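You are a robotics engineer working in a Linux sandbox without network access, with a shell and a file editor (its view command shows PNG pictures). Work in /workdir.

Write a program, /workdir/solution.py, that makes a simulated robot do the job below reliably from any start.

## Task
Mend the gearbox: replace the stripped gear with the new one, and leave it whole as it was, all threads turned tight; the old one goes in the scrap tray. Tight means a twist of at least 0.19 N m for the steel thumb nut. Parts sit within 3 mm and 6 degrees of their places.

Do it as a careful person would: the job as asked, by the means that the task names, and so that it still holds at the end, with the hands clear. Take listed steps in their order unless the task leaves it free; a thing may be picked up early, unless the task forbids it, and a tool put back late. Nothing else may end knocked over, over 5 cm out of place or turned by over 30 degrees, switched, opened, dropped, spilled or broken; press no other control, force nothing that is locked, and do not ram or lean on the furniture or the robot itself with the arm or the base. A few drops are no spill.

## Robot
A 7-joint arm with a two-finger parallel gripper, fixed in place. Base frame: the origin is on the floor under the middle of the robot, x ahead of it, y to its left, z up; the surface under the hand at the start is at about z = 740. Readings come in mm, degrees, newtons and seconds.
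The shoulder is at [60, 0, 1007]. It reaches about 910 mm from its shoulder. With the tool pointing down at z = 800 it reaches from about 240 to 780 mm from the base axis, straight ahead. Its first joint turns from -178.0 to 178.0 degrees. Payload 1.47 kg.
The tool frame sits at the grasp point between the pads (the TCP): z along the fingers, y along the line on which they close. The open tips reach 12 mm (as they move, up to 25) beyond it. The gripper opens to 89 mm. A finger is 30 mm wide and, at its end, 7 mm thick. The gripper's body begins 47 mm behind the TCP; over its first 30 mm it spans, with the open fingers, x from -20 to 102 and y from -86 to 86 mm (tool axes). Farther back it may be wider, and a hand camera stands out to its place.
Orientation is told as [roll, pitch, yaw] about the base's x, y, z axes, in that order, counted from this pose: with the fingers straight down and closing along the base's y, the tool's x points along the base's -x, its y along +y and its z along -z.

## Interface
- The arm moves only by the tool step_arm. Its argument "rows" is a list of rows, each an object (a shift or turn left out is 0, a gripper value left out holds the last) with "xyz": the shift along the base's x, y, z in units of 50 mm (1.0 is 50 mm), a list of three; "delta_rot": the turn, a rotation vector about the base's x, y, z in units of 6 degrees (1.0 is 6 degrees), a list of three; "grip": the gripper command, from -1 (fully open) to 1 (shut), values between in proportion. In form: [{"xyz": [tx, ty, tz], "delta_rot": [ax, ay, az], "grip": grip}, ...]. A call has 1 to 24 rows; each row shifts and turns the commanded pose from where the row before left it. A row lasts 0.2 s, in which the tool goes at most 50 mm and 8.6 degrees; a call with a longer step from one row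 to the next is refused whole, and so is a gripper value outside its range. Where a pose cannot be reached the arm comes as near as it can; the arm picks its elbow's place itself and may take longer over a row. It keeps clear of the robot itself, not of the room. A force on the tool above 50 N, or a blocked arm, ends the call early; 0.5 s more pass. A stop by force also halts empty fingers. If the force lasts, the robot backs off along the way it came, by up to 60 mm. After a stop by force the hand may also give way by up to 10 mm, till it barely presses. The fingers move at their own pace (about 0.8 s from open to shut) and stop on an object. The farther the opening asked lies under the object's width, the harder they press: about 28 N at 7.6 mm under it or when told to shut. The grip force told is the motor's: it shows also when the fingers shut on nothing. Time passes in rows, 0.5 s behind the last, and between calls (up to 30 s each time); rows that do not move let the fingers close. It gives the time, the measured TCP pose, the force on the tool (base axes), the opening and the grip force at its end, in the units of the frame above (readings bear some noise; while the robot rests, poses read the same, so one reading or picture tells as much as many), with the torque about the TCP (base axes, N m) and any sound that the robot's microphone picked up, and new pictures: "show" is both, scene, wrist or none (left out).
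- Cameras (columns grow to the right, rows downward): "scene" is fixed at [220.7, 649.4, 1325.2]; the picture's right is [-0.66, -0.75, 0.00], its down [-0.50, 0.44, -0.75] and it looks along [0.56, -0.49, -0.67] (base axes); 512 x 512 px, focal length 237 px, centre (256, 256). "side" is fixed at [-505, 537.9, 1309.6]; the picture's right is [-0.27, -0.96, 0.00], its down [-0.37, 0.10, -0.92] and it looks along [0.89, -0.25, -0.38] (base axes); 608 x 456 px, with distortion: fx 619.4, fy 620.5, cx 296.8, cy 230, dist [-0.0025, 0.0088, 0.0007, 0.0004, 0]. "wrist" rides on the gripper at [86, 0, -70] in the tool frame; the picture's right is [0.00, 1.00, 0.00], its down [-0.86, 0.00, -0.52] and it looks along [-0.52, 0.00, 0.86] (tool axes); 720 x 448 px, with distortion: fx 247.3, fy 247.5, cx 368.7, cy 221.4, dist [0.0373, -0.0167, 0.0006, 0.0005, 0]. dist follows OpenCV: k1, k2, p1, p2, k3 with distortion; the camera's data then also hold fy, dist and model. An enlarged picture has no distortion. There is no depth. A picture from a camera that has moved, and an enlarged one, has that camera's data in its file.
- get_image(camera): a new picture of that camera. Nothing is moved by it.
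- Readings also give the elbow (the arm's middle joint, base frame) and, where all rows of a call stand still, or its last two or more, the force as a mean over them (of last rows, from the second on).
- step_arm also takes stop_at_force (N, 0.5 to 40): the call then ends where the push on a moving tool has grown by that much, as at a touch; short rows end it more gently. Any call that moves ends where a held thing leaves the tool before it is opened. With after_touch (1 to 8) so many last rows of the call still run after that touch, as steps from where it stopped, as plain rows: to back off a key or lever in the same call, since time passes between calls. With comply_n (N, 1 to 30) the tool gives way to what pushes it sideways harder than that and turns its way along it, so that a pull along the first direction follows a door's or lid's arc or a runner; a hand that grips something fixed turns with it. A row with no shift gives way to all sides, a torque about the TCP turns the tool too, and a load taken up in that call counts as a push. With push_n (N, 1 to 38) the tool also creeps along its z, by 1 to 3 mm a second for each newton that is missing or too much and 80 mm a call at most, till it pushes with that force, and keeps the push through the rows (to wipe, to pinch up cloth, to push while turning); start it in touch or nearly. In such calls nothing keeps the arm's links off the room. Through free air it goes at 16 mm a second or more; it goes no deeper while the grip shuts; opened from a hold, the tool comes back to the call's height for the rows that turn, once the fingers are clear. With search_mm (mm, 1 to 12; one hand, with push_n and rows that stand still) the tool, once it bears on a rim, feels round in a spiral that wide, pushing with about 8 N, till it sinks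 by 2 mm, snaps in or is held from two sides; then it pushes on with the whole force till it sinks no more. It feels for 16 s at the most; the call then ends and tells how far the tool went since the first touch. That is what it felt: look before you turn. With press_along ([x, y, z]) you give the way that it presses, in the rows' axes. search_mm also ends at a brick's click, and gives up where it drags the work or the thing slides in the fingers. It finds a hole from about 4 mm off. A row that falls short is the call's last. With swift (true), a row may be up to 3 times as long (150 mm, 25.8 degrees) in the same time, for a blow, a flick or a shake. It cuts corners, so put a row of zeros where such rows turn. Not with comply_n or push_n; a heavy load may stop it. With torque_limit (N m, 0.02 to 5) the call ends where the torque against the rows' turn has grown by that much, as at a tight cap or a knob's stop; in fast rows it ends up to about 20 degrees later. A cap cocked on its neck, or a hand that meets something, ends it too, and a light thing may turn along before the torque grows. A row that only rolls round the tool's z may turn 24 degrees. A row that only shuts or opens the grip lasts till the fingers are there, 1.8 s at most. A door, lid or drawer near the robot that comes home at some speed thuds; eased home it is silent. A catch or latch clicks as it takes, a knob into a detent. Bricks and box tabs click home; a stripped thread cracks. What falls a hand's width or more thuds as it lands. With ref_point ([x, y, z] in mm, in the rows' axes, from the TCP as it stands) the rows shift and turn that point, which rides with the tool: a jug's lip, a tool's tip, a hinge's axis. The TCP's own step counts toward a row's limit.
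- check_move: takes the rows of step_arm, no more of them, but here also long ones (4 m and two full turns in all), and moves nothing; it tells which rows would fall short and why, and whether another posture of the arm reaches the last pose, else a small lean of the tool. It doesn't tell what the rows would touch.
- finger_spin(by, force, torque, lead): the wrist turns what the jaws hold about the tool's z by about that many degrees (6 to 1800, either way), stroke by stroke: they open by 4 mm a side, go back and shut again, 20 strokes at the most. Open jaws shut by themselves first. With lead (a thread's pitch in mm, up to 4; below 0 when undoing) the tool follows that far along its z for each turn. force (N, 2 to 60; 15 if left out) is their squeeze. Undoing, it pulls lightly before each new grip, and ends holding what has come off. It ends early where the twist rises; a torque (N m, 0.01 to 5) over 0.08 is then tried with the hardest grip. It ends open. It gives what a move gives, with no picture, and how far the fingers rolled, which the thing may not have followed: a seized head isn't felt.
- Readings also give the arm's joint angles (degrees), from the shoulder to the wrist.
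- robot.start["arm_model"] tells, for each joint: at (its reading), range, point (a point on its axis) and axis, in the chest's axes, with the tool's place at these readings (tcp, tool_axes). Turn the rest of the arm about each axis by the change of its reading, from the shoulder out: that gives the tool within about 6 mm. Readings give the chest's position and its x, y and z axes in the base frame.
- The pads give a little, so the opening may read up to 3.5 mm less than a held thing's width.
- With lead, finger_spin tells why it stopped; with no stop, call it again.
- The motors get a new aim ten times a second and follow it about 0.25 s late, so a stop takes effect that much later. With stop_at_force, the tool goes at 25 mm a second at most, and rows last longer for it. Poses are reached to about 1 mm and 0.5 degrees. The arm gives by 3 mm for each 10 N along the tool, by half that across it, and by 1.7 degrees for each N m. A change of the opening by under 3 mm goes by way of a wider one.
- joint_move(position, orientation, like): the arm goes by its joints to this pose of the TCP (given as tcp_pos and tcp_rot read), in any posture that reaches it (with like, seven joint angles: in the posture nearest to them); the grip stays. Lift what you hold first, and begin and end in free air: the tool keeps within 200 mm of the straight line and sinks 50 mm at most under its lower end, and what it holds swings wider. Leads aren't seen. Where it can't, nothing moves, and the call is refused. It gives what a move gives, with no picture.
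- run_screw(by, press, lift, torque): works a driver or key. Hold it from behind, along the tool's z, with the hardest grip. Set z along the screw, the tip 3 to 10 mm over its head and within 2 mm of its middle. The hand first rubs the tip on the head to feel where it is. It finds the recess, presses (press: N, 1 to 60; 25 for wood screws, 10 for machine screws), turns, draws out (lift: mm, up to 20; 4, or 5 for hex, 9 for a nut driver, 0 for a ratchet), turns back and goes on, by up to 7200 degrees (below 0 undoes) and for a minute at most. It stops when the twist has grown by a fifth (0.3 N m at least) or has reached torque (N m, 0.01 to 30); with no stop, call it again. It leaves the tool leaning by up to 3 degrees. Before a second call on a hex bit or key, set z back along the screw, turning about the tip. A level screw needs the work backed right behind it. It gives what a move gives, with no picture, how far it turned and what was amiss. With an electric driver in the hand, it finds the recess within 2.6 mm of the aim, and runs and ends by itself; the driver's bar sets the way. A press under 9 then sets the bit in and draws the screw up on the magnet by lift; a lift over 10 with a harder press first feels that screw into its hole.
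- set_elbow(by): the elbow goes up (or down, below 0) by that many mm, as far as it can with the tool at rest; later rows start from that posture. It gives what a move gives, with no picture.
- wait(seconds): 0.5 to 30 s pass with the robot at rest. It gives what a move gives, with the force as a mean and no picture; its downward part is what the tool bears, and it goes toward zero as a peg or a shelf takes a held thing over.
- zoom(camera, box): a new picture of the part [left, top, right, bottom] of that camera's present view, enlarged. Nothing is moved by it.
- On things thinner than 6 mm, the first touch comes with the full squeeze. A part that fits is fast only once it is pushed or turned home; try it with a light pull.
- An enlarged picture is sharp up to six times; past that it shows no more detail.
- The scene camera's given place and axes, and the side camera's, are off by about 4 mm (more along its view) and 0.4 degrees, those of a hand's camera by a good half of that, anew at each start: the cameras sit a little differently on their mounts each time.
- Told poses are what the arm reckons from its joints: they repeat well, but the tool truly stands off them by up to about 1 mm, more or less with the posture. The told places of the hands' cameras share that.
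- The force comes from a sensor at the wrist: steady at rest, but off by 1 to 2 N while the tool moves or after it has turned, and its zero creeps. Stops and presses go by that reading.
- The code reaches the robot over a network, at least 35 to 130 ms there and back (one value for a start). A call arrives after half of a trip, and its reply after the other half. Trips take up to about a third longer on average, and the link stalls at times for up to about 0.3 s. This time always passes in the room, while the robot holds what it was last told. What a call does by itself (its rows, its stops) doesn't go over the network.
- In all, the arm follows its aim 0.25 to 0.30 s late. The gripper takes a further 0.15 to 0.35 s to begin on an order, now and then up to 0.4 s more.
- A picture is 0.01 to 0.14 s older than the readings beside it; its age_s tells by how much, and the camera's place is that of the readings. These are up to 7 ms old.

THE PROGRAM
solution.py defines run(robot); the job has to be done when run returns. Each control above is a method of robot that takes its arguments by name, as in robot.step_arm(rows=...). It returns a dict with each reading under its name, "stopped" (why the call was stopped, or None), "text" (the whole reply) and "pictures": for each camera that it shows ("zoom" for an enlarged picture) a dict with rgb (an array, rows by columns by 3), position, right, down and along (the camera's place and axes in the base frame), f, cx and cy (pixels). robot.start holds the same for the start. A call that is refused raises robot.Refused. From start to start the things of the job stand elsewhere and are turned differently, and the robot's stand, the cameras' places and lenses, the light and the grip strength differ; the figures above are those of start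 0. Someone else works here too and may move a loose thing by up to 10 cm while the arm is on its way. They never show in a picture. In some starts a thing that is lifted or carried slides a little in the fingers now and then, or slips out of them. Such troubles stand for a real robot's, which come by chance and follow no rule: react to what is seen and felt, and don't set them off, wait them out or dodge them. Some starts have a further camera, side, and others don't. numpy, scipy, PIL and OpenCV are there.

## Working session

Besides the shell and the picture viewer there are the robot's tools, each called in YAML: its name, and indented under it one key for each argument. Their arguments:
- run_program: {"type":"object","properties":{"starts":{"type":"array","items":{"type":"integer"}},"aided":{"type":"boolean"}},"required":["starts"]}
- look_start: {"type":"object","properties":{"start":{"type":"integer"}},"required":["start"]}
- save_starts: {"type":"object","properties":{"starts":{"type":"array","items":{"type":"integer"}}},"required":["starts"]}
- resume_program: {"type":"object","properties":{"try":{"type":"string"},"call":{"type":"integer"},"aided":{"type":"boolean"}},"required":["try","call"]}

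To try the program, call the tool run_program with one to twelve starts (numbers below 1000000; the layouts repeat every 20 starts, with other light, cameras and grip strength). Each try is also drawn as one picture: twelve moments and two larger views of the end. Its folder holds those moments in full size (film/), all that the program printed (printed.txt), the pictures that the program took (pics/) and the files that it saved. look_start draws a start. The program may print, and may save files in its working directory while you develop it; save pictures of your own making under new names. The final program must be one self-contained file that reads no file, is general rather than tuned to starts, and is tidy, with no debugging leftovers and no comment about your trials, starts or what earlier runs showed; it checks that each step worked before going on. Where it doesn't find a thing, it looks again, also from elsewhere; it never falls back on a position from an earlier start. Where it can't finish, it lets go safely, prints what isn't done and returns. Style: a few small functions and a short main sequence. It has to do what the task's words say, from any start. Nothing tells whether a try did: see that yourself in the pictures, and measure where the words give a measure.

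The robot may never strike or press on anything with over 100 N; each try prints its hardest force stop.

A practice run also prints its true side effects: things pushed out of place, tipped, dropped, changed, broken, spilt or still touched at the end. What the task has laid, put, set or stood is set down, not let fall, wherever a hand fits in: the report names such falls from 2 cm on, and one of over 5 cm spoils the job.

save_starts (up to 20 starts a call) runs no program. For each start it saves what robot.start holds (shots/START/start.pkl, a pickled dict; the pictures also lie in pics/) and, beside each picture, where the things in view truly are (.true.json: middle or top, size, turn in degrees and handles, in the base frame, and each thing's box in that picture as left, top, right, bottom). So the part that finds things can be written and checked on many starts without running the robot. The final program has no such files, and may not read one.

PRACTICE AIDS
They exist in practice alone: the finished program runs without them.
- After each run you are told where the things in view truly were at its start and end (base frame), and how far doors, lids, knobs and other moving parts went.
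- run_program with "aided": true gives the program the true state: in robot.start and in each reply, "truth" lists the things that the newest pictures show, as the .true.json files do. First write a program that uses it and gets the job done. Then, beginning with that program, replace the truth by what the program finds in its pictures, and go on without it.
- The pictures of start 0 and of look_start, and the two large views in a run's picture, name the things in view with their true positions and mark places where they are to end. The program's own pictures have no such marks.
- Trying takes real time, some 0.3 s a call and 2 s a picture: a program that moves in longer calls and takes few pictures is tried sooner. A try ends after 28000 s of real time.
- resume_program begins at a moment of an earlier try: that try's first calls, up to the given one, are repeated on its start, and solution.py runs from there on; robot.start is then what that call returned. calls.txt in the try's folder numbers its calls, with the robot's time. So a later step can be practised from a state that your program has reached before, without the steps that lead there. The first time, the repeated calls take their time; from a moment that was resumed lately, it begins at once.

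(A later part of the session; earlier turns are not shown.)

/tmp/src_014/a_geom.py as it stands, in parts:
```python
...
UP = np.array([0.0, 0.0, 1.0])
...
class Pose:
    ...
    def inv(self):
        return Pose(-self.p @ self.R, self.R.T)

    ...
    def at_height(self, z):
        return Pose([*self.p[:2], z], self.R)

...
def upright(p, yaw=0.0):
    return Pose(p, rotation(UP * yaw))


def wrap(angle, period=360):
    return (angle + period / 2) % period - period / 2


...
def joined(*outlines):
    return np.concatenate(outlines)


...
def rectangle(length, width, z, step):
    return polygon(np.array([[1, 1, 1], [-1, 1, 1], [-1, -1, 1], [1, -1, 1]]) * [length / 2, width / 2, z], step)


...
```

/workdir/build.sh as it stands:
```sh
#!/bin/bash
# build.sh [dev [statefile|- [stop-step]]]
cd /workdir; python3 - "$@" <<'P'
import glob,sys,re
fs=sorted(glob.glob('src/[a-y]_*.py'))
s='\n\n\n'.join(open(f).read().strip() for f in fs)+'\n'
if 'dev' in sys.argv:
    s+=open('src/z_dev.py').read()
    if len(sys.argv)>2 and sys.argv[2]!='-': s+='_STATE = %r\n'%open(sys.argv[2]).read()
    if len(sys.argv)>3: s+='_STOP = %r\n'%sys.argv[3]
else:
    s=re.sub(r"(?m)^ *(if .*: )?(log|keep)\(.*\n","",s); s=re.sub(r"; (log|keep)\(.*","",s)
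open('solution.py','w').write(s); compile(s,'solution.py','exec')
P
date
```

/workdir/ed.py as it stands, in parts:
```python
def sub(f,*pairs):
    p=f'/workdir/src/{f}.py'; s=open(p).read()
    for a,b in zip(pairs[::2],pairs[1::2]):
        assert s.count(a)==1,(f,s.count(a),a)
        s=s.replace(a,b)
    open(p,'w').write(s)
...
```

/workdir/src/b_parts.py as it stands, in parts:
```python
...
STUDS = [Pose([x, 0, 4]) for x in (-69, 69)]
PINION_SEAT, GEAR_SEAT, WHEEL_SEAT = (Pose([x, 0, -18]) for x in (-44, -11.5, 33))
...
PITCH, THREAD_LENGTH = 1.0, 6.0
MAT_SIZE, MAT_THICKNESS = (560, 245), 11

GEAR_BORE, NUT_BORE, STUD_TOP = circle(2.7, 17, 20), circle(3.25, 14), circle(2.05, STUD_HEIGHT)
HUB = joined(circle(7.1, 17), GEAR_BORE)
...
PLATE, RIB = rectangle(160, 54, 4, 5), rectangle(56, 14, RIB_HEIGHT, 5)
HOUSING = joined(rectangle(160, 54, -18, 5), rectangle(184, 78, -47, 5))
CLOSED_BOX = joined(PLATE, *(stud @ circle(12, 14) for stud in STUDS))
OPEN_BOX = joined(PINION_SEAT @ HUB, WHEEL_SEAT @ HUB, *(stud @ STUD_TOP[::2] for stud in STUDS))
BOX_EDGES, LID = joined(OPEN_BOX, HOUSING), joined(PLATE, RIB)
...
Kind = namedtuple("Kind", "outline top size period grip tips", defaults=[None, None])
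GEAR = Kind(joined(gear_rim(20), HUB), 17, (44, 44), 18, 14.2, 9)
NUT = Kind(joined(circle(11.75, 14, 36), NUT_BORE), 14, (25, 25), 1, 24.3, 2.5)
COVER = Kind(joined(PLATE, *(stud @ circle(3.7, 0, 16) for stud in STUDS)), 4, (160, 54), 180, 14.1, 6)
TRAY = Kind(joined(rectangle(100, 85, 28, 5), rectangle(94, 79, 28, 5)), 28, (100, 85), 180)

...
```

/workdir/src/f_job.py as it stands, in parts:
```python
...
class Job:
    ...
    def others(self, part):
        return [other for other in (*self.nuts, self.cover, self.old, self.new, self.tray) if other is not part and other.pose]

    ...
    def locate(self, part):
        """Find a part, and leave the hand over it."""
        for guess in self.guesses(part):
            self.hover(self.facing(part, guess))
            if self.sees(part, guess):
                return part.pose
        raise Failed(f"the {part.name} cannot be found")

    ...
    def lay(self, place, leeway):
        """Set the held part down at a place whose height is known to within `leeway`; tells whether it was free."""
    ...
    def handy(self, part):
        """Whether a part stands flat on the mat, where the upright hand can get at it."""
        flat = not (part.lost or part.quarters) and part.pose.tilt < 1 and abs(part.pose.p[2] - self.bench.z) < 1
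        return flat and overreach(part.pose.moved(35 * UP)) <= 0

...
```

```bash
cd /workdir && cat src/e_hand.py src/f_job.py
```

```text
# ---------------------------------------------------------------- the hand

WRIST_HEIGHT, WRIST_OFFSET, ARM_LENGTH = 247, 76, 643
SHUT, OPEN = 0, 60
TIPS = 25.0


def azimuth(p):
    return bearing((p - SHOULDER).T)


def wrist_angle(pose):
    """The last joint's angle at a pose of the hand, with the elbow up."""
    return wrap(azimuth(pose.p) - 180 - pose.yaw)


def with_wrist(p, angle):
    return upright(p, azimuth(np.array(p)) - 180 - angle)


def lean_of(pose):
    return turn_between(upright(pose.p, pose.yaw), pose)


def overreach(pose):
    """By how much the wrist would lie beyond the arm's length."""
    back = np.cross(pose.R[:, 2], polar(WRIST_OFFSET, azimuth(pose.p) + 90))
    return np.linalg.norm(pose @ (UP * WRIST_HEIGHT) + back - SHOULDER) - ARM_LENGTH


def within_reach(pose):
    """The pose, or if that is too far, the same place of the pads with the hand leaning back."""
    pads, leaned = pose @ (-20 * UP), pose
    for angle in range(1, 41):
        if overreach(leaned) > 0:
            leaned = Pose(pads, rotation(polar(angle, azimuth(pose.p) - 90)) @ pose.R) @ Pose(20 * UP)
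    return leaned


def in_the_way(points, opening):
    """How many of the points, given from between the finger tips, lie in the path of the fingers as they come down."""
    x, y, z = points.T
    return np.sum((z > -2) & (abs(x) < 19) & (abs(y) < opening / 2 + 11 + 0.7 * np.maximum(z - 12, 0)))


def row(shift=(0, 0, 0), turn=(0, 0, 0)):
    return {"xyz": [float(v) / 50 for v in shift], "delta_rot": [float(v) / 6 for v in turn]}


def grip_row(opening):
    return {"grip": float(np.clip(1 - opening / 44.4, -1, 1))}


def even_rows(count, shift, turn=(0, 0, 0)):
    """A move in even rows, each a whole number of the arm's 0.1 mm steps."""
    count = max(1, int(np.ceil(count)))
    return [row(step, np.divide(turn, count)) for step in np.diff(np.linspace(0, shift, count + 1).round(1), axis=0)]


def roll_rows(angle, rise=0.0, step=23.9):
    """Rows that turn the upright hand anticlockwise, as seen from above."""
    return even_rows(abs(angle) / step, UP * rise, UP * angle)


def hand_mask(picture, mount, opening):
    """1 for the pixels that the hand leaves free."""
    free = np.ones(picture["rgb"].shape[:2], np.uint8)
    inner, tip = opening / 2 - 0.5, -np.interp(opening, [25, 43, 60, 89], [TIPS, 24, 21, 12]) - 0.5
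    pad = [(x, inner + y, tip + z) for x in (-15.5, 15.5) for y in (0, 9) for z in (0, 45)]
    link = [(x, y, z) for x in (-15.5, 15.5) for y, z in ((inner, tip + 15), (inner + 13, tip + 15), (inner, 47), (90, 47))]
    body = [(x, y, 45) for x in (-30, 20) for y in (0, 70)]
    for corners in (pad, link, body):
        for side in (1, -1):
            blank(free, pixels(picture, mount, np.multiply(corners, [1, side, 1])))
    return free


class Hand:
    """The gripper. Its frame lies in the TCP, with z up, y along the jaws' travel and the camera on the side of -x."""

    def __init__(self, robot):
        self.robot, self.now = robot, robot.start
        self.aim = self.pose
        self.lens = robot.start["pictures"]["wrist"]
        self.mount = self.pose.inv() @ camera_pose(self.lens)
        self.mount_error = Pose()

    @property
    def pose(self):
        return Pose(self.now["tcp_pos"], Rotation.from_euler("xyz", self.now["tcp_rot"], degrees=True).as_matrix())

    @property
    def opening(self):
        return self.now["gripper_width"]

    @property
    def twist(self):
        return self.now["moment"][2]

    @property
    def wrist(self):
        joint = self.now["joint angles"][6]
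        return joint + wrap(wrist_angle(self.aim) - joint)

    def send(self, rows, **options):
        """Run rows and keep track of the commanded pose. Tells whether they were stopped."""
        for first in range(0, len(rows), 24):
            self.now = self.robot.step_arm(rows=rows[first:first + 24], **options)
            for done in rows[first:first + 24]:
                done = {**row(), **done}
                self.aim = self.aim.moved(np.multiply(done["xyz"], 50), np.multiply(done["delta_rot"], 6))
            astray = np.linalg.norm(self.pose.p - self.aim.p) > 5 or np.linalg.norm(turn_between(self.aim, self.pose)) > 2
            if not self.now["stopped"] and (astray or np.linalg.norm(self.pose.p - self.aim.p) > 1.2): log('off', self.pose.p - self.aim.p, turn_between(self.aim, self.pose))
            if self.now["stopped"] or astray or "push_n" in options:
                self.aim = self.pose
            if self.now["stopped"]:
                return True
        return False

    def path(self, goals, pace):
        """Rows through the goals, turning the way that keeps the wrist off its end stop."""
        rows, here, wrist = [], self.aim, self.wrist
        for goal in goals:
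            spin = wrap(azimuth(goal.p) - azimuth(here.p)) + wrist - wrist_angle(goal)
            shift, lean, sway = goal.p - here.p, lean_of(here), lean_of(goal) - lean_of(here)
            rate = 23.9 if np.allclose([shift, lean, sway], 0, atol=1e-6) else 8
            count = int(np.ceil(max(np.linalg.norm(shift) / pace, (abs(spin) + np.linalg.norm(sway)) / rate, 1)))
            poses = [upright(here.p, here.yaw + spin * t).moved(shift * t, lean + sway * t) for t in np.linspace(0, 1, count + 1)]
            rows += [row(b.p.round(1) - a.p.round(1), turn_between(a, b)) for a, b in zip(poses, poses[1:])]
            here, wrist = goal, wrist_angle(goal)
        return rows

    def move(self, *goals, opening=None, pace=35):
        rows = self.path(goals, pace)
        if opening is not None:
            rows[0].update(grip_row(opening))
        if self.send(rows + [row()]) or np.linalg.norm(self.pose.p - goals[-1].p) > 6:
            raise Failed("a move was cut short")

    def feel(self, shift, force=4, pace=1.5):
        """Move gently until something resists; tells whether it did."""
        return self.send(even_rows(np.linalg.norm(shift) / pace, shift), stop_at_force=force)

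    def grip(self, opening):
        self.send([grip_row(opening)])

    def expect(self, width):
        """Make sure that the shut jaws hold something of this width; otherwise let go."""
        if abs(self.opening - width) > 4:
            self.grip(self.opening + 10)
            raise Failed("the grip has missed")

    def raise_elbow(self, goal):
        """Go to a free, upright pose in the plain posture, with the elbow up."""
        like = [float(azimuth(goal.p)), 0, 0, 105, 0, 75, float(wrist_angle(goal))]
        goal = Pose(goal.p.round(1), goal.R)
        self.now = self.robot.joint_move(position=goal.p.tolist(), orientation=[0, 0, float(goal.yaw)], like=like)
        self.aim = goal if np.linalg.norm(self.pose.p - goal.p) < 3 else self.pose

    def annotate(self, picture):
        """Add the camera's corrected pose and the part of the picture that the hand leaves free."""
        return dict(picture, camera=camera_pose(picture) @ self.mount_error,
                    free=hand_mask(picture, self.mount @ self.mount_error, self.opening))

    def look(self, points=None, margin=0):
        """A picture from the hand's camera, enlarged to the given points and a margin round them."""
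        if points is None:
            return self.annotate(self.robot.get_image(camera="wrist")["pictures"]["wrist"])
        points = np.reshape(points, (-1, 1, 3)) + polar(margin, np.arange(0, 360, 45))
        size = np.array(self.lens["rgb"].shape[1::-1])
        uv = np.clip(pixels(self.lens, self.pose @ self.mount @ self.mount_error, points).reshape(-1, 2), 0, size)
        half = np.maximum(np.ptp(uv, axis=0) / 2, size / 12)
        middle = np.clip((uv.max(0) + uv.min(0)) / 2, half, size - half)
        box = np.rint([middle - half, middle + half]).astype(int).ravel().tolist()
        return self.annotate(self.robot.zoom(camera="wrist", box=box)["pictures"]["zoom"])

    def look_round(self, points=None, margin=0):
        """Four pictures, a quarter turn of the wrist apart."""
        pictures, turn = [self.look(points, margin)], np.sign(self.wrist) * 90
        for _ in range(3):
            self.send(roll_rows(turn) + [row()])
            pictures.append(self.look(points, margin))
        return pictures
# ---------------------------------------------------------------- finding, taking and laying down parts

SEEN = 0.55
CLEARANCE = 66
OVERVIEW_HEIGHT = 300


def sits(part, seat, height=1.5):
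    return apart(part.pose.p, seat.p) < 2.5 and abs(part.pose.p[2] - seat.p[2]) < height and part.pose.tilt < 4


def pitched_grip(quarters, angle):
    """The hand's pose on a nut that has tumbled by some quarter turns, pitched about the line on which the jaws close."""
    return Pose(WAISTS[quarters] * UP, rotation([0, angle, 0])) @ Pose((NUT.tips + TIPS - WAISTS[0]) * UP)


class Job:
    """What is known of the gearbox and its parts, and the ways of handling a part."""

    def __init__(self, robot):
        self.hand = Hand(robot)
        self.box = self.bench = self.gear_seat = None
        self.held = self.grasp = None
        self.nuts = [Part("thumb nut", NUT) for _ in STUDS]
        self.cover, self.tray = Part("cover", COVER), Part("scrap tray", TRAY)
        self.old, self.new = Part("stripped gear", GEAR), Part("new gear", GEAR)

    def above(self, pose, extra=0):
        """The hand's pose over a place, high enough to carry a part across the gearbox."""
        return within_reach(upright([*pose.p[:2], self.box.p[2] + CLEARANCE + extra], pose.yaw))

    def go(self, goal, opening=None):
        """Up, across and down to the goal. The wrist makes its wide turns over the gearbox, where there is room."""
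        hand, stops = self.hand, []
        if abs(wrist_angle(goal) - hand.wrist) > 35:
            stops = [self.above(with_wrist(self.box.p, np.clip(angle, -170, 170))) for angle in (hand.wrist, wrist_angle(goal))]
        if stops or apart(hand.aim.p, goal.p) > 8:
            up, over = self.above(hand.aim), self.above(goal)
            stops = [up] * int(up.p[2] > hand.aim.p[2] + 2) + stops + [over] * int(over.p[2] > goal.p[2] + 2)
        hand.move(*stops, goal, opening=opening)

    def hover(self, pose, extra=0):
        """Go to look down on a place, with the fingers out of the view unless they hold something."""
        self.go(self.above(pose, extra), None if self.held else OPEN)

    def overview(self, place):
        """Pictures all round from high over a place."""
        self.hand.raise_elbow(with_wrist([*place[:2], BENCH + OVERVIEW_HEIGHT], np.copysign(135, self.hand.wrist)))
        if not self.held:
            self.hand.grip(44)
        return self.hand.look_round()

    def survey_bench(self):
        """Map the bench anew. If the gearbox has moved, so has all that is on it."""
        self.hover(with_wrist(self.box.p, np.clip(self.hand.wrist, -170, 170)), 110)
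        pictures, closed = self.overview(self.box.p), sits(self.cover, self.box)
        box, score = fit_box(pictures[1::2], LID if closed else BOX_EDGES, self.box.p)
        log('refind', box.p - self.box.p, wrap(box.yaw - self.box.yaw, 180), score); keep('refind', [pictures, self.box])
        if score > 0.4:
            shift = Pose(box.p).at_height(self.box.p[2]).spun(self.box.yaw + wrap(box.yaw - self.box.yaw, 180)) @ self.box.inv()
            for part in (self.cover, *self.nuts):
                if closed and part.pose.p[2] > self.box.p[2] - 2:
                    part.pose = shift @ part.pose
            self.box = shift @ self.box
        self.bench = Bench(pictures, self.box @ (-BOX_HEIGHT * UP))

    def easiest(self, poses):
        return max(poses, key=lambda pose: self.bench.ease(pose, self.hand.wrist))

    def facing(self, part, pose):
        """The part's pose, turned and shifted so that the hand can best see it and get at it."""
        if part.kind is TRAY:
            return self.easiest(spun(pose, 360, 15)) @ Pose([35, 0, 0])
        if part.kind is COVER:
            return pose if abs(wrist_angle(pose)) < 160 else pose.spun(180)
        points = joined(self.box @ BOX_EDGES, self.cover.pose @ RIB, *(other.edges for other in self.others(part)))[:, 0]
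        costs = {}
        for turn in range(0, 360, 90 if part.on_rim else 15):
            for shift in (0, -8, 8):
                way = pose.spun(turn) @ Pose([shift, 0, 0])
                clashes = in_the_way((way @ Pose(part.kind.tips * UP)).inv() @ points, part.kind.grip + 11)
                costs[way] = abs(wrist_angle(way)) > 165, clashes, part.on_rim and turn > 0, abs(shift)
        return self.easiest([way for way in costs if costs[way] == min(costs.values())])

    def others(self, part):
        return [other for other in (*self.nuts, self.cover, self.old, self.new, self.tray) if other is not part and other.pose]

    def look_for(self, part, place, margin):
        """A picture of a place, in which the part's look-alikes are blanked."""
        alike = [other for other in self.others(part)
                 if other.kind is part.kind or (part.kind is NUT and other.kind is GEAR and self.handy(other))]
        return without(self.hand.look(place, margin), [other.hull for other in alike])

    def sees(self, part, guess, reach=25):
        """Whether the part shows near the guess from where the hand is; if so, its pose is noted."""
        kind = part.kind
        picture = self.look_for(part, guess @ (kind.top * UP), kind.size[0] / 2 + reach)
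        pose, score, quarters = fit_any_way(picture, kind, guess, reach)
        log('sees', part.name, pose.p, pose.p - guess.p, 'tilt', pose.tilt, 'score', score, 'TUMBLED' * quarters); keep('sees', [part.name, picture, guess, reach, pose, score])
        if score < SEEN:
            return False
        for level in [self.bench.z] + [self.box.p[2]] * (kind is COVER):
            if pose.tilt < 3.5 and -5.5 < pose.p[2] - level < (5 if quarters else 2.5):
                pose = upright([*pose.p[:2], level], pose.yaw)
                pose = pose if quarters else fit_exactly(picture, kind, pose, 3)
        part.pose, part.lost, part.quarters = pose, False, quarters
        return True

    def guesses(self, part):
        """Where a part may be: where it was, anywhere round that, or anywhere on the bench."""
        if part.pose:
            yield part.pose
            for wrist in (-60, 60):
                yield from self.guesses_round(part, with_wrist(part.pose.p, wrist).at_height(self.bench.z))
        else:
            yield from self.bench.hints(part.kind)[:1]
        self.survey_bench()
        yield from self.bench.hints(part.kind)

    def guesses_round(self, part, near):
        self.hover(near, 110)
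        picture = self.look_for(part, near.p, 150)
        guess, score = scan(picture, part.kind, near)
        hulls = [self.box @ joined(HOUSING, PLATE)] + [other.hull for other in self.others(part)]
        return [guess] * int(score > 0.3) + small_things(without(picture, hulls), near) * part.lost

    def locate(self, part):
        """Find a part, and leave the hand over it."""
        for guess in self.guesses(part):
            self.hover(self.facing(part, guess))
            if self.sees(part, guess):
                return part.pose
        raise Failed(f"the {part.name} cannot be found")

    def reach_for(self, part, pose):
        """Bring the open jaws round a part, with the hand turned as `pose` is."""
        hand, kind = self.hand, part.kind
        goal = within_reach(pose @ Pose((kind.tips + TIPS) * UP))
        goal = goal.moved(pose.R[:, 2] * 0.2 * slant(goal, pose))
        self.go(goal.moved(pose.R[:, 2] * 22), kind.grip + 11)
        if hand.feel(goal.p - hand.aim.p, 5, 3.5) and np.linalg.norm(hand.pose.p - goal.p) > 2.5:
            raise Failed(f"something is in the way of the {part.name}")

    def pick(self, part):
        """Grip and lift a part that has just been seen."""
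        hand, pose = self.hand, part.pose
        self.reach_for(part, self.facing(part, pose if pose.tilt > 3 else upright(pose.p, pose.yaw)))
        by_its_faces = part.on_rim and abs(wrap(hand.aim.yaw - pose.yaw, 180)) > 45
        hand.grip(SHUT)
        hand.expect(NUT.top if by_its_faces else part.kind.grip)
        grasp = hand.pose.inv() @ pose
        self.held, self.grasp = part, grasp if part.on_rim else grasp.spun(wrap(grasp.yaw, part.kind.period) - grasp.yaw)
        if hand.feel(20 * UP, 10, 3):
            raise Failed(f"the {part.name} did not come up")

    def notice_loss(self):
        """If the fingers have shut, what they held lies somewhere below."""
        if self.held and self.hand.opening < 5:
            print(f"The {self.held.name} has slipped out of the fingers.")
            pose = self.hand.pose @ self.grasp
            self.held.pose, self.held.lost, self.held = upright([*pose.p[:2], self.bench.z], pose.yaw), True, None

    def check_grasp(self):
        """See how the held part sits in the fingers now; tells whether that could be made out."""
        self.notice_loss()
        if not self.held:
            raise Failed("the hand is empty")
        hand, kind, expected = self.hand, self.held.kind, self.hand.pose @ self.grasp
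        picture = hand.look(expected @ kind.outline, 12)
        pose, score = fit_held(picture, kind, expected)
        log('grasp', self.held.name, expected.inv() @ pose.p, 'slant', slant(pose, expected), 'score', score); keep('grasp', [self.held.name, picture, expected, 10, pose, score])
        if score < SEEN or self.held.quarters:
            return False
        if slant(pose, expected) < 1.5 and abs(pose.p[2] - expected.p[2]) < 1.2:
            pose = fit_exactly(picture, kind, Pose([*pose.p[:2], expected.p[2]], expected.R), 1.5)
        self.grasp = hand.pose.inv() @ pose
        log('  ->', self.grasp.p, self.grasp.yaw)
        return True

    def carrying(self, pose, yaw, period):
        """The hand's pose, as near to `yaw` as turning by whole periods allows, that has the held part at `pose`."""
        turn = wrap(yaw - (pose @ self.grasp.inv()).yaw)
        return pose.spun(period * round(turn / period)) @ self.grasp.inv()

    def lower(self, goal, beyond=4):
        """Let the hand down until it touches, and tell how far it then is above the goal."""
        hand = self.hand
        fall = hand.aim.p[2] - goal.p[2]
        if not (fall > 22 and hand.feel((6 - fall) * UP, 4, 4)):
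            hand.feel((goal.p[2] - beyond - hand.aim.p[2]) * UP)
        log('lower', hand.pose.p - goal.p)
        if hand.opening < 5:
            raise Failed("the hand is empty")
        return hand.pose.p[2] - goal.p[2]

    def release(self):
        """Let go of the held part, draw back, and see where it stays."""
        hand, part = self.hand, self.held
        part.pose = hand.pose @ self.grasp
        hand.grip(hand.opening + 10)
        self.held = None
        hand.move(hand.aim.moved(20 * UP), pace=15)
        self.hover(hand.aim)
        if not self.sees(part, part.pose):
            self.locate(part)

    def lay(self, place, leeway):
        """Set the held part down at a place whose height is known to within `leeway`; tells whether it was free."""
        period = 360 if self.held.kind is COVER else 1
        self.go(self.carrying(place, place.yaw, period).moved(36 * UP))
        if not self.check_grasp():
            leeway += 20
        goal = self.carrying(place, place.yaw, period)
        if slant(goal, self.hand.aim) > 1:
            self.hand.move(goal.moved(36 * UP))
        if abs(self.lower(goal, leeway + 3)) > leeway:
            return False
        self.release()
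        return True

    def park(self):
        """Set the held part down on a free piece of the mat."""
        part = self.held
        for _ in range(4):
            place = self.bench.free_place(part.kind.size, self.hand.aim, self.others(part))
            if self.lay(place, 3):
                return
            self.bench.taken |= self.bench.area(place @ part.kind.outline)
        raise Failed(f"there is no room for the {part.name}")

    def turn_over(self):
        """Turn the held nut the right way up by quarter turns, resting it on the cover's rib for each new grip."""
        hand, nut, rest = self.hand, self.held, self.box @ Pose(RIB_HEIGHT * UP)
        self.go((rest @ self.grasp.inv()).moved(25 * UP))
        for quarters in range(nut.quarters, -1, -1):
            self.lower(rest @ self.grasp.inv())
            hand.grip(NUT.grip + 6)
            self.held, nut.pose, nut.quarters, nut.lost = None, rest, quarters, True
            hand.move(rest @ pitched_grip(quarters, -35 if quarters else 0))
            hand.grip(SHUT)
            hand.expect(NUT.grip)
            self.held, self.grasp = nut, (pitched_grip(quarters - 1, 55) if quarters else pitched_grip(0, 0)).inv()
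            hand.move(hand.aim.moved(25 * UP), (rest @ self.grasp.inv()).moved(20 * UP), pace=15)

    def handy(self, part):
        """Whether a part stands flat on the mat, where the upright hand can get at it."""
        flat = not (part.lost or part.quarters) and part.pose.tilt < 1 and abs(part.pose.p[2] - self.bench.z) < 1
        return flat and overreach(part.pose.moved(35 * UP)) <= 0

    def put_on_mat(self, part):
        """See to it that the hand is empty and the part stands handy."""
        if self.held:
            self.park()
        for _ in range(4):
            if not self.handy(part):
                self.locate(part)
            if self.handy(part):
                return
            self.pick(part)
            if part.quarters and abs(self.grasp.yaw) < 45:
                self.turn_over()
            self.park()
        raise Failed(f"the {part.name} does not stay flat on the mat")

    def fetch(self, part):
        """Take a part squarely in hand."""
        self.locate(part)
        self.put_on_mat(part)
        self.pick(part)

    def insert(self, seat, yaw, period, depth):
        """Bring the held part down on the pins of its seat, which are `depth` high; tell how far it stays above it."""
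        hand, overhang = self.hand, 70 * (self.held.kind is COVER)
        self.go(self.carrying(seat, yaw, period) @ Pose([-overhang, 0, depth + 18]))
        if not self.check_grasp() or self.grasp.tilt > (3 if self.held.kind is NUT else 10):
            raise Failed(f"the {self.held.name} sits askew in the fingers")
        goal = self.carrying(seat, yaw, period)
        hand.move(goal.moved((depth + 9) * UP), goal.moved((depth + 4) * UP), pace=20)
        if self.lower(goal) > depth - 2 and self.held.kind is not NUT:
            hand.send([row()] * 3, push_n=6, search_mm=3)
            log('search', hand.pose.p - goal.p)
        return goal
```

```bash
cd /workdir && cat src/g_steps.py src/z_dev.py xdrop.py
```

```text
# ---------------------------------------------------------------- the steps of the job

STROKE = 286
LEAD = PITCH * STROKE / 360
SNUG, TIGHT, FIRM = 0.17, 0.2, 0.3


def calibrate(hand, box):
    """Learn how the camera sits on its mount by seeing the nuts from all sides and touching the cover's rib."""
    hand.move(with_wrist(box @ (85 * UP), np.copysign(135, hand.wrist)), opening=89)
    hand.mount_error, sights = Pose(), []
    for picture in hand.look_round([box @ stud @ (NUT.top * UP) for stud in STUDS], 24):
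        for stud in STUDS:
            if fit_loose(picture, NUT, box @ stud, 12)[1] > 0.45:
                seen = picture["camera"].inv() @ fit_exactly(picture, NUT, box @ stud, 12) @ (NUT.top * UP)
                sights.append((picture["camera"], seen / np.linalg.norm(seen), stud @ (NUT.top * UP)))
    if len(sights) < 6:
        raise Failed("the thumb nuts do not show")

    def unpack(x):
        return Pose(hand.mount.R.T @ [x[0], x[1], 0], rotation(x[2:5])), box.moved(x[5:8], UP * x[8])

    def misses(x):
        error, pose = unpack(x)
        off = [np.cross((camera @ error).inv() @ (pose @ top), ray) for camera, ray, top in sights]
        return np.concatenate([np.ravel(off) / 0.15, x[:2] / 2.5, x[2:5] / 0.2])

    fit = least_squares(misses, np.zeros(9), loss="soft_l1", f_scale=2)
    log('calib', fit.x, len(sights), fit.fun.std() * .15)
    error, box = unpack(fit.x)
    hand.move(Pose(box @ ((RIB_HEIGHT + TIPS + 9) * UP), hand.aim.R), opening=SHUT)
    if np.median(abs(fit.fun)) > 3 or not hand.feel(-20 * UP):
        raise Failed("the gearbox is not where it seemed to be")
    lift = hand.pose.p[2] - TIPS - RIB_HEIGHT - box.p[2]
    log('touch', lift, box.p[2] + lift)
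    hand.mount_error = error.moved(hand.mount.R.T @ UP * lift)
    return box.moved(UP * lift)


def find_gearbox(job):
    hand = job.hand
    pictures = list(dict(hand.robot.start["pictures"], wrist=hand.look()).values())
    for hint in gearbox_hints(pictures):
        pictures = job.overview(hint); keep('over', pictures)
        box, score = fit_box(pictures[2:], CLOSED_BOX, [*hint[:2], BENCH + BOX_HEIGHT])
        if score > 0.5:
            box = calibrate(hand, box)
            job.box = job.cover.pose = min(spun(box, 360, 180), key=lambda pose: abs(wrist_angle(pose)))
            job.bench = Bench(pictures, box @ (-BOX_HEIGHT * UP))
            for nut, stud in zip(job.nuts, STUDS):
                nut.pose = job.box @ stud
            return
    raise Failed("the gearbox does not show")


def grip_nut(job, nut, guess, wrist):
    """Bring the open jaws round a nut that is on its stud."""
    hand = job.hand
    job.go(with_wrist(guess @ (55 * UP), wrist), NUT.grip + 11)
    picture = hand.look(guess @ NUT.outline, 10)
    if fit_loose(picture, NUT, guess, 10)[1] < 0.45:
        job.survey_bench()
        raise Failed("the thumb nut does not show on its stud")
    nut.pose = fit_exactly(picture, NUT, guess, 10)
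    log('nut', nut.pose.p - guess.p)
    job.reach_for(nut, with_wrist(nut.pose.p, wrist))


def unscrew(job, nut, seat):
    """Undo a nut stroke by stroke, until a light pull lifts it off."""
    hand = job.hand
    grip_nut(job, nut, nut.pose, STROKE / 2)
    for _ in range(14):
        rise = np.clip(seat.p[2] + THREAD_LENGTH - nut.pose.p[2], 0, LEAD)
        hand.send([grip_row(SHUT)] + roll_rows(STROKE, rise))
        nut.pose = nut.pose.moved(rise * UP)
        hand.expect(NUT.grip)
        turning = Pose(nut.pose @ ((NUT.tips + TIPS) * UP), hand.aim.R)
        if nut.pose.p[2] - seat.p[2] > THREAD_LENGTH - 1 and not hand.feel(12 * UP, 4, 1):
            job.held, job.grasp = nut, pitched_grip(0, 0).inv()
            return
        hand.send(hand.path([turning], 5) + [grip_row(NUT.grip + 9)] + roll_rows(-STROKE))
    raise Failed("the thumb nut does not come off")


def take_off_nut(job, index):
    nut, seat = job.nuts[index], job.box @ STUDS[index]
    if not job.held and sits(nut, seat, THREAD_LENGTH + 2):
        unscrew(job, nut, seat)
    job.put_on_mat(nut)


def take_off_cover(job):
    job.put_on_mat(job.cover)


def survey_gears(job):
    """Look into the open gearbox and note its pose and that of the middle gear's seat."""
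    view = job.easiest([job.box.spun(90), job.box.spun(-90)])
    job.hover(view @ Pose([40, 0, 0]))
    picture = job.hand.look(job.box @ PLATE - 10 * UP, 10); keep('open', [picture, job.box])
    box, score, seat = fit_open_box(picture, job.box, 10)
    if score < 0.45:
        job.survey_bench()
        raise Failed("the gears do not show")
    job.box, job.gear_seat = upright(box.p, job.box.yaw + wrap(box.yaw - job.box.yaw, 180)), seat


def scrap_old_gear(job):
    if job.held is not job.old:
        if not job.old.pose:
            survey_gears(job)
            job.old.pose = job.gear_seat
        job.locate(job.old)
        job.pick(job.old)
    tray = job.locate(job.tray)
    if not job.lay(upright(tray @ (4 * UP), job.hand.aim.yaw), 9):
        raise Failed("the tray's floor is not where it shows")
    if apart(job.old.pose.p, tray.p) > 25:
        raise Failed("the stripped gear is not in the tray")


def fit_new_gear(job):
    hand = job.hand
    job.put_on_mat(job.new)
    survey_gears(job)
    job.fetch(job.new)
    goal = job.insert(job.gear_seat, job.box.yaw, GEAR.period, GEAR.top)
    for swing in (2, -4, 7, -10, 14, -18, 18, -18, 9):
        if not 2 < hand.pose.p[2] - goal.p[2] < 12:
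            break
        hand.send([row(-UP)] + roll_rows(swing, step=0.7))
        job.lower(goal)
    if abs(hand.pose.p[2] - goal.p[2]) > 2:
        raise Failed("the new gear does not go in")
    job.release()
    if not sits(job.new, job.gear_seat):
        raise Failed("the new gear is not seated")


def fit_cover(job):
    job.put_on_mat(job.cover)
    survey_gears(job)
    job.fetch(job.cover)
    goal = job.insert(job.box, job.box.yaw, 360, 4 + STUD_HEIGHT)
    if abs(job.hand.pose.p[2] - goal.p[2]) > 2:
        raise Failed("the cover does not go on")
    job.release()
    if not sits(job.cover, job.box):
        raise Failed("the cover is not seated")


def find_stud(job, index):
    """The exact seat of a nut, from a look straight down on its stud."""
    seat = job.box @ STUDS[index]
    job.hover(job.easiest([job.box.spun(180 * index + turn) for turn in (-40, 0, 40)]))
    picture = job.hand.look(seat.p, 12); keep('stud', [picture, seat])
    view = TopView(picture, seat @ (STUD_HEIGHT * UP), 12, 0.1)
    pose, score = refine(view, STUD_TOP, search(view, STUD_TOP, [seat], 6)[0], [1, 1, 0, 0, 0, 0], (3, 2, 2))
    log('stud', pose.p - seat.p, score)
    if score < SEEN:
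        job.survey_bench()
        raise Failed("the stud does not show")
    return pose


def start_nut(job, index):
    """Set a nut on its stud and turn it under a light push; a pull shows whether the thread has caught."""
    hand, nut = job.hand, job.nuts[index]
    job.put_on_mat(nut)
    start = find_stud(job, index).moved(THREAD_LENGTH * UP)
    job.fetch(nut)
    goal = job.insert(start, with_wrist(start.p, -STROKE / 2).yaw, 1, STUD_HEIGHT - THREAD_LENGTH)
    if abs(hand.pose.p[2] - goal.p[2]) > 2.5:
        raise Failed("the thumb nut has missed its stud")
    pushed = start.moved((hand.pose.p[2] - goal.p[2] - 1.2) * UP)
    turns = [pushed.spun(-STROKE * t).moved(-LEAD * t * UP) @ start.inv() @ goal for t in np.linspace(0, 1, 10)]
    hand.send(hand.path(turns, 5))
    if not hand.feel(14 * UP, 7, 1):
        raise Failed("the thumb nut has not caught its thread")
    hand.grip(NUT.grip + 11)
    job.held, nut.pose = None, start.moved(-LEAD * UP)


def regrip(hand, nut, opening, angle):
    """Grip a nut anew, with the wrist far enough back to turn it clockwise by `angle`; tells the twist's idle reading."""
    back = with_wrist(nut.pose @ ((NUT.tips + TIPS) * UP), min(hand.wrist, STROKE / 2 - angle))
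    hand.send([grip_row(NUT.grip + 9)] + hand.path([upright(back.p, hand.aim.yaw), back], 5))
    idle = hand.twist
    hand.grip(opening)
    hand.expect(NUT.grip)
    return idle


def turn_firmly(hand, nut):
    """Turn a nut on in small steps till it is firm or the pads slip; tells the most twist (N m) that it steadily bore."""
    twists = [regrip(hand, nut, SHUT, 60)]
    for step in range(40):
        hand.send(roll_rows(-2))
        twists.append(hand.twist)
        if min(twists[-2:]) - twists[0] >= FIRM or (step > 24 and max(twists[-3:]) < max(twists)):
            break
    hand.grip(NUT.grip + 11)
    twists = np.subtract(twists, np.linspace(twists[0], hand.twist, len(twists)))
    log('tight', np.minimum(twists[1:], twists[:-1]).max(), 'peak', twists.max(), 'steps', len(twists), 'idle', hand.twist)
    return np.minimum(twists[1:], twists[:-1]).max()


def tighten_nut(job, index):
    """Run a nut down with a lighter grip, then turn it tight slowly with the full one."""
    hand, nut, seat = job.hand, job.nuts[index], job.box @ STUDS[index]
    grip_nut(job, nut, nut.pose, np.clip(hand.wrist, -STROKE / 2, STROKE / 2))
    for stroke in range(16):
        regrip(hand, nut, NUT.grip - 6, STROKE)
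        snug = hand.send(roll_rows(-STROKE, -LEAD), torque_limit=SNUG)
        nut.pose = nut.pose.at_height(max(seat.p[2], nut.pose.p[2] - PITCH * (hand.wrist + STROKE / 2) / 360))
        if (snug or stroke * LEAD > THREAD_LENGTH) and turn_firmly(hand, nut) >= TIGHT:
            break
    else:
        raise Failed("the thumb nut does not get tight")
    job.hover(hand.aim)
    if not (job.sees(nut, nut.pose) and abs(nut.pose.p[2] - seat.p[2]) < 2):
        raise Failed("the thumb nut is not down on the cover")


STEPS = [
    ("find the gearbox", find_gearbox),
    ("find the new gear", lambda job: job.locate(job.new)),
    ("find the scrap tray", lambda job: job.locate(job.tray)),
    ("take off the first nut", lambda job: take_off_nut(job, 0)),
    ("take off the second nut", lambda job: take_off_nut(job, 1)),
    ("take off the cover", take_off_cover),
    ("lay the stripped gear in the scrap tray", scrap_old_gear),
    ("fit the new gear", fit_new_gear),
    ("fit the cover", fit_cover),
    ("start the first nut", lambda job: start_nut(job, 0)),
    ("tighten the first nut", lambda job: tighten_nut(job, 0)),
    ("start the second nut", lambda job: start_nut(job, 1)),
    ("tighten the second nut", lambda job: tighten_nut(job, 1)),
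]


def attempt(job, name, step):
    for _ in range(5):
        try:
            step(job)
            return True
        except (Failed, job.hand.robot.Refused) as trouble:
            print(f"{name}: {trouble}"); log('TROUBLE', trouble)
            job.notice_loss()
    return False


def stand_clear(job):
    """Lay down whatever is still held, and lift the open hand away."""
    if job.held:
        attempt(job, "lay down the part in hand", lambda job: job.held and job.park())
    if job.held:
        job.hand.feel(-150 * UP, 4, 3)
    job.hand.grip(job.hand.opening + 10)
    job.hand.feel(20 * UP, 8, 4)
    job.hand.send(job.hand.path([within_reach(job.hand.aim.moved(100 * UP))], 35))


def run(robot):
    job, undone = Job(robot), [name for name, _ in STEPS]
    for name, step in STEPS:
        if attempt(job, name, step):
            undone.remove(name)
        elif not (step is scrap_old_gear and job.old.lost):  # the gearbox can be mended without finding that gear
            break
    stand_clear(job)
    print("Not done: " + "; ".join(undone) if undone else "The gearbox is mended.")


# ---- development harness
import pickle as _pk, io as _io, base64 as _b64, zlib as _zl
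np.set_printoptions(precision=2, suppress=True, linewidth=200)
_K = {}
_STATE = None
def log(*a):
    with open('log.txt', 'a') as f: print('   ', *[round(float(x), 2) if isinstance(x, (float, np.floating)) else x for x in a], file=f)
def _plain(x):
    if type(x).__name__ in ('Pose', 'Bench'): return {'_cls': type(x).__name__, **_plain(dict(x.__dict__))}
    if isinstance(x, dict): return {k: _plain(v) for k, v in x.items()}
    if isinstance(x, list): return [_plain(v) for v in x]
    return x
def keep(k, v): _K.setdefault(k, []).append(_plain(v))
class _Spy:
    def __init__(s, r): s._r = r; s.start = r.start; s.Refused = r.Refused; s.n = 0
    def __getattr__(s, name):
        if name.startswith('__'): raise AttributeError(name)
        def call(**k):
            rep = getattr(s._r, name)(**k); s.n += 1
            with open('log.txt', 'a') as f:
                if 'tcp_pos' in rep:
                    extra = [l for l in rep['text'].split('\n') if not l.startswith(('t:', 'tcp_', 'ft_', 'mom', 'grip', 'finger_f', 'joint', 'elbow', 'chest', 'mean f'))]
                    extra = ['TOUCH' if 'force on the tool changed by as much as was asked' in e else e[:260] for e in extra]
                    print(s.n, 't%.0f' % rep['t'], *rep['tcp_pos'], '|', *rep['tcp_rot'], 'F', *rep['ft_force'], 'Mz', rep['moment'][2], 'w', rep['gripper_width'], round(rep['finger_force']), 'q7', round(rep['joint angles'][6]), *[f'{a[:6]}={b}' for a, b in k.items() if a not in ('rows', 'position', 'like', 'orientation')], *extra, file=f)
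            return rep
        return call
_NAMES = 'Pose Bench Part Job Hand GEAR NUT COVER TRAY'.split()
class _P(_pk.Pickler):
    def persistent_id(s, o):
        if type(o) is _Spy: return 'robot'
        for n in _NAMES:
            if o is globals()[n]: return n
_attempt = attempt
def attempt(job, name, step):
    n = job.hand.robot.n; log('=====', name, 'after call', n)
    job.hand.lens = dict(job.hand.lens, rgb=job.hand.lens['rgb'] * 0)
    b = _io.BytesIO(); _P(b).dump((job, name, n)); open(f'state_{n}.txt', 'w').write(_b64.b64encode(_zl.compress(b.getvalue())).decode())
    if name == _STOP: raise _Stop
    return _attempt(job, name, step)
class _Stop(Exception): pass
_STOP = None
_run = run
def run(robot):
    global Job, STEPS
    spy = _Spy(robot)
    try:
        if _STATE:
            u = _pk.Unpickler(_io.BytesIO(_zl.decompress(_b64.b64decode(_STATE)))); u.persistent_load = lambda n: spy if n == 'robot' else globals()[n]
            job, name, spy.n = u.load()
            STEPS = STEPS[[s[0] for s in STEPS].index(name):]
            Job.__init__ = lambda self, robot: self.__dict__.update(job.__dict__)
        _run(spy)
    except _Stop: pass
    finally: _pk.dump(_K, open('data.pkl', 'wb'))

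# ---- practice only: let go of carried parts at random
import random as _rnd, os as _os
_R = _rnd.Random(_os.urandom(8)); _D = {'job': None, 'left': 0}
_attempt2 = attempt
def attempt(job, name, step):
    _D.update(job=job, left=int(_R.random() < _PDROP.get(name.split()[-1], 0.5)))
    return _attempt2(job, name, step)
_getattr = _Spy.__getattr__
def _step_arm(s, rows, **k):
    call = _getattr(s, 'step_arm')
    if _D['left'] and _D['job'].held and len(rows) >= 5 and not k and _D['job'].hand.pose.p[2] > 0 and sum(np.linalg.norm(r.get('xyz', [0])) for r in rows) > 0.8:
        _D['left'] = 0; n = _R.randrange(0, len(rows) - 2); rows = [dict(r) for r in rows[:n + 3]]
        rows[n].update(grip_row(_D['job'].hand.opening + 8))
        call(rows=rows); rep = call(rows=[grip_row(0)]); log('TROUBLE injected drop', _D['job'].held.name, _D['job'].box.inv() @ np.array(rep['tcp_pos']))
        return dict(rep, stopped='the held thing left the tool')
    return call(rows=rows, **k)
_Spy.step_arm = _step_arm
_PDROP = {}
```

```bash
cd /workdir && cat ed.py brief.sh && python3 - <<'P'
from ed import *
sub('src/b_parts.py', "TRAY = Kind(joined(rectangle(100, 85, 28, 5), rectangle(94, 79, 28, 5)), 28, (100, 85), 180)",
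 "TRAY = Kind(joined(rectangle(100, 85, 28, 3), rectangle(94, 79, 28, 8), rectangle(92, 77, 4, 10)), 28, (100, 85), 180)")
P
grep -n "TRAY" src/*.py; cat runs/018_start9/log.txt | grep -n "tray\|lower" | head -40; for d in runs/012_start* runs/014_start*; do grep -h "sees scrap" $d/log.txt | head -2; done
```

```text
def sub(f,*pairs):
    p=f'/workdir/src/{f}.py'; s=open(p).read()
    for a,b in zip(pairs[::2],pairs[1::2]):
        assert s.count(a)==1,(f,s.count(a),a)
        s=s.replace(a,b)
    open(p,'w').write(s)
def redef(f,name,new):
    """replace a def (function or method) by name"""
    import ast
    p=f'/workdir/src/{f}.py'; s=open(p).read(); L=s.split('\n')
    n=[x for x in ast.walk(ast.parse(s)) if isinstance(x,ast.FunctionDef) and x.name==name]; assert len(n)==1,(name,len(n))
    L[n[0].lineno-1:n[0].end_lineno]=new.strip('\n').split('\n') if new.strip() else []
    import re
    s=re.sub(r'\n{4,}','\n\n\n','\n'.join(L)); s=re.sub(r'\n{3,}(    )',r'\n\n\1',s)
    open(p,'w').write(s)
#!/bin/bash
# brief.sh runs/NNN_start*  : only the remarkable lines
for d in "$@"; do echo "== $d"; python3 - $d <<'P'
import sys,re
step=''
for l in open(sys.argv[1]+'/log.txt'):
    l=' '.join(l.split()); v=[[float(x) for x in m.split()] for m in re.findall(r'\[([-0-9. e]+)\]',l)]
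    if l.startswith('====='): step=l[6:]; continue
    sc=re.search(r'score ([-0-9.]+)',l); sc=float(sc[1]) if sc else 1
    odd=(l.startswith('grasp') and (max(map(abs,v[0]))>2 or sc<.62 or float(re.search(r'slant ([0-9.]+)',l)[1])>2)) or (l.startswith('sees') and (sc<.65 or (max(map(abs,v[1]))>3.5 and 'find the' not in step and 'tray' not in l) or float(re.search(r'tilt ([0-9.]+)',l)[1])>2.5)) \
        or 'TUMBLED' in l or l.startswith(('TROUBLE','scan','search','tight','refind')) or ('stopped' in l and 'torque grew' not in l) or 'sound' in l.lower() or 'heard' in l
    if odd:
        if step: print('  #',step); step=''
        print('    ',l[:200])
P
done
src/b_parts.py:36:TRAY = Kind(joined(rectangle(100, 85, 28, 5), rectangle(94, 79, 28, 5)), 28, (100, 85), 180)
src/d_find.py:103:        sizes = abs(np.log(stats[:, cv2.CC_STAT_AREA] * MAP_RES ** 2 / np.prod(TRAY.size)))
src/d_find.py:107:        return [Pose(p) for p in (self.trays() if kind is TRAY else self.spots(kind.size[1], 5))]
src/f_job.py:25:        self.cover, self.tray = Part("cover", COVER), Part("scrap tray", TRAY)
src/f_job.py:72:        if part.kind is TRAY:
src/z_dev.py:29:_NAMES = 'Pose Bench Part Job Hand GEAR NUT COVER TRAY'.split()
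18:    ===== find the scrap tray after call 22
20:    sees scrap tray [442.95 144.94 748.69] [ -5.29 -17.61  -1.31] tilt 0.19 score 0.86 
49:    lower [ 0.02 -0.19 -0.1 ]
83:    lower [-0.22  0.87  0.2 ]
101:    lower [ 0.22 -0.53  0.3 ]
106:    ===== lay the stripped gear in the scrap tray after call 96
116:    sees scrap tray [444.42 151.88 734.13] [  1.89   6.96 -15.87] tilt 10.79 score 0.68 
121:    lower [ 0.18 -0.32 15.76]
122:    TROUBLE the tray's floor is not where it shows
124:    sees scrap tray [436.55 151.3  733.89] [-7.87 -0.58 -0.24] tilt 11.17 score 0.68 
129:    lower [-0.21  0.21 15.8 ]
130:    TROUBLE the tray's floor is not where it shows
132:    sees scrap tray [438.72 151.55 733.57] [ 2.18  0.24 -0.32] tilt 11.37 score 0.66 
137:    lower [ 0.07 -0.2  16.02]
138:    TROUBLE the tray's floor is not where it shows
140:    sees scrap tray [439.67 144.19 718.12] [  0.95  -7.36 -15.45] tilt 7.69 score 0.67 
145:    lower [ 0.09  0.13 31.53]
146:    TROUBLE the tray's floor is not where it shows
148:    sees scrap tray [439.56 144.74 718.45] [-0.11  0.55  0.33] tilt 8.7 score 0.59 
153:    lower [ 0.67  0.05 31.21]
154:    TROUBLE the tray's floor is not where it shows
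162:    lower [-0.4  -0.44 -0.38]
    sees scrap tray [385.52 468.77 748.96] [  5.24 -14.26  -1.64] tilt 0.52 score 0.85
    sees scrap tray [356.48 457.47 749.88] [ 11.51 -13.42  -0.42] tilt 2.29 score 0.82
    sees scrap tray [408.89 458.27 748.97] [  8.27 -10.77  -1.53] tilt 0.18 score 0.86
    sees scrap tray [548.39 479.04 747.22] [-0.64 -7.54 -2.78] tilt 0.71 score 0.58
    sees scrap tray [423.83 497.01 748.85] [  1.33 -17.03  -1.15] tilt 0.19 score 0.86
    sees scrap tray [329.86 400.67 749.08] [  6.28 -11.08  -1.52] tilt 1.37 score 0.85
    sees scrap tray [346.96 448.35 748.83] [  7.6  -19.07  -1.47] tilt 0.95 score 0.87
    sees scrap tray [245.69 479.5  748.91] [  7.91 -12.25  -1.39] tilt 0.5 score 0.86
    sees scrap tray [279.79 421.78 749.21] [ 11.59 -12.24  -0.89] tilt 1.54 score 0.84
    sees scrap tray [325.31 435.44 749.62] [  9.44 -11.63  -0.78] tilt 1.15 score 0.85
    sees scrap tray [430.26 548.53 749.76] [-0.09 -9.64 -0.64] tilt 0.26 score 0.85
    sees scrap tray [395.36 611.92 750.75] [ 3.98 -2.9   0.05] tilt 1.4 score 0.56
    sees scrap tray [425.53 407.95 749.24] [11.6  -9.83 -0.96] tilt 0.67 score 0.85
    sees scrap tray [455.03 425.5  746.04] [-10.98  -7.8   -4.26] tilt 9.14 score 0.8
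    sees scrap tray [394.73 359.6  750.52] [  4.76 -15.83   0.32] tilt 0.59 score 0.86
    sees scrap tray [350.16 432.39 748.74] [  6.49 -16.26  -1.06] tilt 0.13 score 0.87
    sees scrap tray [484.52 361.26 750.62] [ -5.   -14.2    0.32] tilt 2.66 score 0.85
    sees scrap tray [406.59 528.96 750.09] [  1.47 -14.95  -0.51] tilt 1.5 score 0.86
    sees scrap tray [265.98 428.74 749.08] [ 10.68 -12.26  -1.12] tilt 0.72 score 0.87
    sees scrap tray [443.73 145.51 748.89] [ -5.67 -14.11  -1.41] tilt 0.26 score 0.86Traceback (most recent call last):
  File "<stdin>", line 2, in <module>
  File "/workdir/ed.py", line 2, in sub
    p=f'/workdir/src/{f}.py'; s=open(p).read()
                                ~~~~^^^
FileNotFoundError: [Errno 2] No such file or directory: '/workdir/src/src/b_parts.py.py'
```

```bash
cd /workdir && python3 - <<'P'
from ed import *
sub('b_parts', "TRAY = Kind(joined(rectangle(100, 85, 28, 5), rectangle(94, 79, 28, 5)), 28, (100, 85), 180)",
 "TRAY = Kind(joined(rectangle(100, 85, 28, 3), rectangle(94, 79, 28, 8), rectangle(92, 77, TRAY_FLOOR, 10)), 28, (100, 85), 180)",
 "MAT_SIZE, MAT_THICKNESS = (560, 245), 11", "MAT_SIZE, MAT_THICKNESS, TRAY_FLOOR = (560, 245), 11, 4",
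 "OPEN_BOX = joined(PINION_SEAT @ HUB, WHEEL_SEAT @ HUB, *(stud @ STUD_TOP[::2] for stud in STUDS))",
 "STUD_TOPS = joined(*(stud @ STUD_TOP[::2] for stud in STUDS))\nOPEN_BOX = joined(PINION_SEAT @ HUB, WHEEL_SEAT @ HUB, STUD_TOPS)")
sub('g_steps', """    tray = job.locate(job.tray)
    if not job.lay(upright(tray @ (4 * UP), job.hand.aim.yaw), 9):
""", """    tray, floor = job.locate(job.tray), job.bench.z + TRAY_FLOOR - MAT_THICKNESS / 2  # on the mat or beside it
    if not job.lay(upright(tray.at_height(floor).p, job.hand.aim.yaw), 9):
""",
"    job.box, job.gear_seat = upright(box.p, job.box.yaw + wrap(box.yaw - job.box.yaw, 180)), seat",
"    job.box, job.gear_seat = upright(box.p, job.box.yaw + wrap(box.yaw - job.box.yaw, 180)), seat\n    job.fixtures = job.box.inv() @ box @ BOX_EDGES")
sub('f_job', "        self.held = self.grasp = None\n", "        self.fixtures = joined(HOUSING, STUD_TOPS)\n        self.held = self.grasp = None\n",
"joined(self.box @ BOX_EDGES, self.cover.pose @ RIB", "joined(self.box @ self.fixtures, self.cover.pose @ RIB",
'''        """A picture of a place, in which the part's look-alikes are blanked."""
        alike = [other for other in self.others(part)
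                 if other.kind is part.kind or (part.kind is NUT and other.kind is GEAR and self.handy(other))]''',
'''        """A picture of a place, in which the part's look-alikes and what the hand holds are blanked."""
        alike = [other for other in self.others(part) if other is self.held or other.kind is part.kind
                 or (part.kind is NUT and other.kind is GEAR and self.handy(other))]
        if self.held:
            self.held.pose = self.hand.pose @ self.grasp''')
P
sed -n 85,100p src/f_job.py; grep -n "held.pose\|\.pose = " src/*.py
```

```text
    def others(self, part):
        return [other for other in (*self.nuts, self.cover, self.old, self.new, self.tray) if other is not part and other.pose]

    def look_for(self, part, place, margin):
        """A picture of a place, in which the part's look-alikes and what the hand holds are blanked."""
        alike = [other for other in self.others(part) if other is self.held or other.kind is part.kind
                 or (part.kind is NUT and other.kind is GEAR and self.handy(other))]
        if self.held:
            self.held.pose = self.hand.pose @ self.grasp
        return without(self.hand.look(place, margin), [other.hull for other in alike])

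    def sees(self, part, guess, reach=25):
        """Whether the part shows near the guess from where the hand is; if so, its pose is noted."""
        kind = part.kind
        picture = self.look_for(part, guess @ (kind.top * UP), kind.size[0] / 2 + reach)
src/f_job.py:64:                    part.pose = shift @ part.pose
src/f_job.py:94:            self.held.pose = self.hand.pose @ self.grasp
src/f_job.py:164:            self.held.pose, self.held.lost, self.held = upright([*pose.p[:2], self.bench.z], pose.yaw), True, None
src/f_job.py:202:        part.pose = hand.pose @ self.grasp
src/g_steps.py:48:            job.box = job.cover.pose = min(spun(box, 360, 180), key=lambda pose: abs(wrist_angle(pose)))
src/g_steps.py:51:                nut.pose = job.box @ stud
src/g_steps.py:64:    nut.pose = fit_exactly(picture, NUT, guess, 10)
src/g_steps.py:76:        nut.pose = nut.pose.moved(rise * UP)
src/g_steps.py:114:            job.old.pose = job.gear_seat
src/g_steps.py:183:    job.held, nut.pose = None, start.moved(-LEAD * UP)
src/g_steps.py:217:        nut.pose = nut.pose.at_height(max(seat.p[2], nut.pose.p[2] - PITCH * (hand.wrist + STROKE / 2) / 360))
```

```bash
cd /workdir && ./build.sh && cp solution.py /tmp/final_candidate_a.py && ./build.sh dev && cat xdrop.py >> solution.py && echo "_PDROP = {'nut': 0.35, 'tray': 0.4, 'gear': 0.4, 'cover': 0.25}" >> solution.py && tail -3 solution.py
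```

```text
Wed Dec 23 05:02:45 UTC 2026
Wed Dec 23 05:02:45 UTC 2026
_Spy.step_arm = _step_arm
_PDROP = {}
_PDROP = {'nut': 0.35, 'tray': 0.4, 'gear': 0.4, 'cover': 0.25}
```

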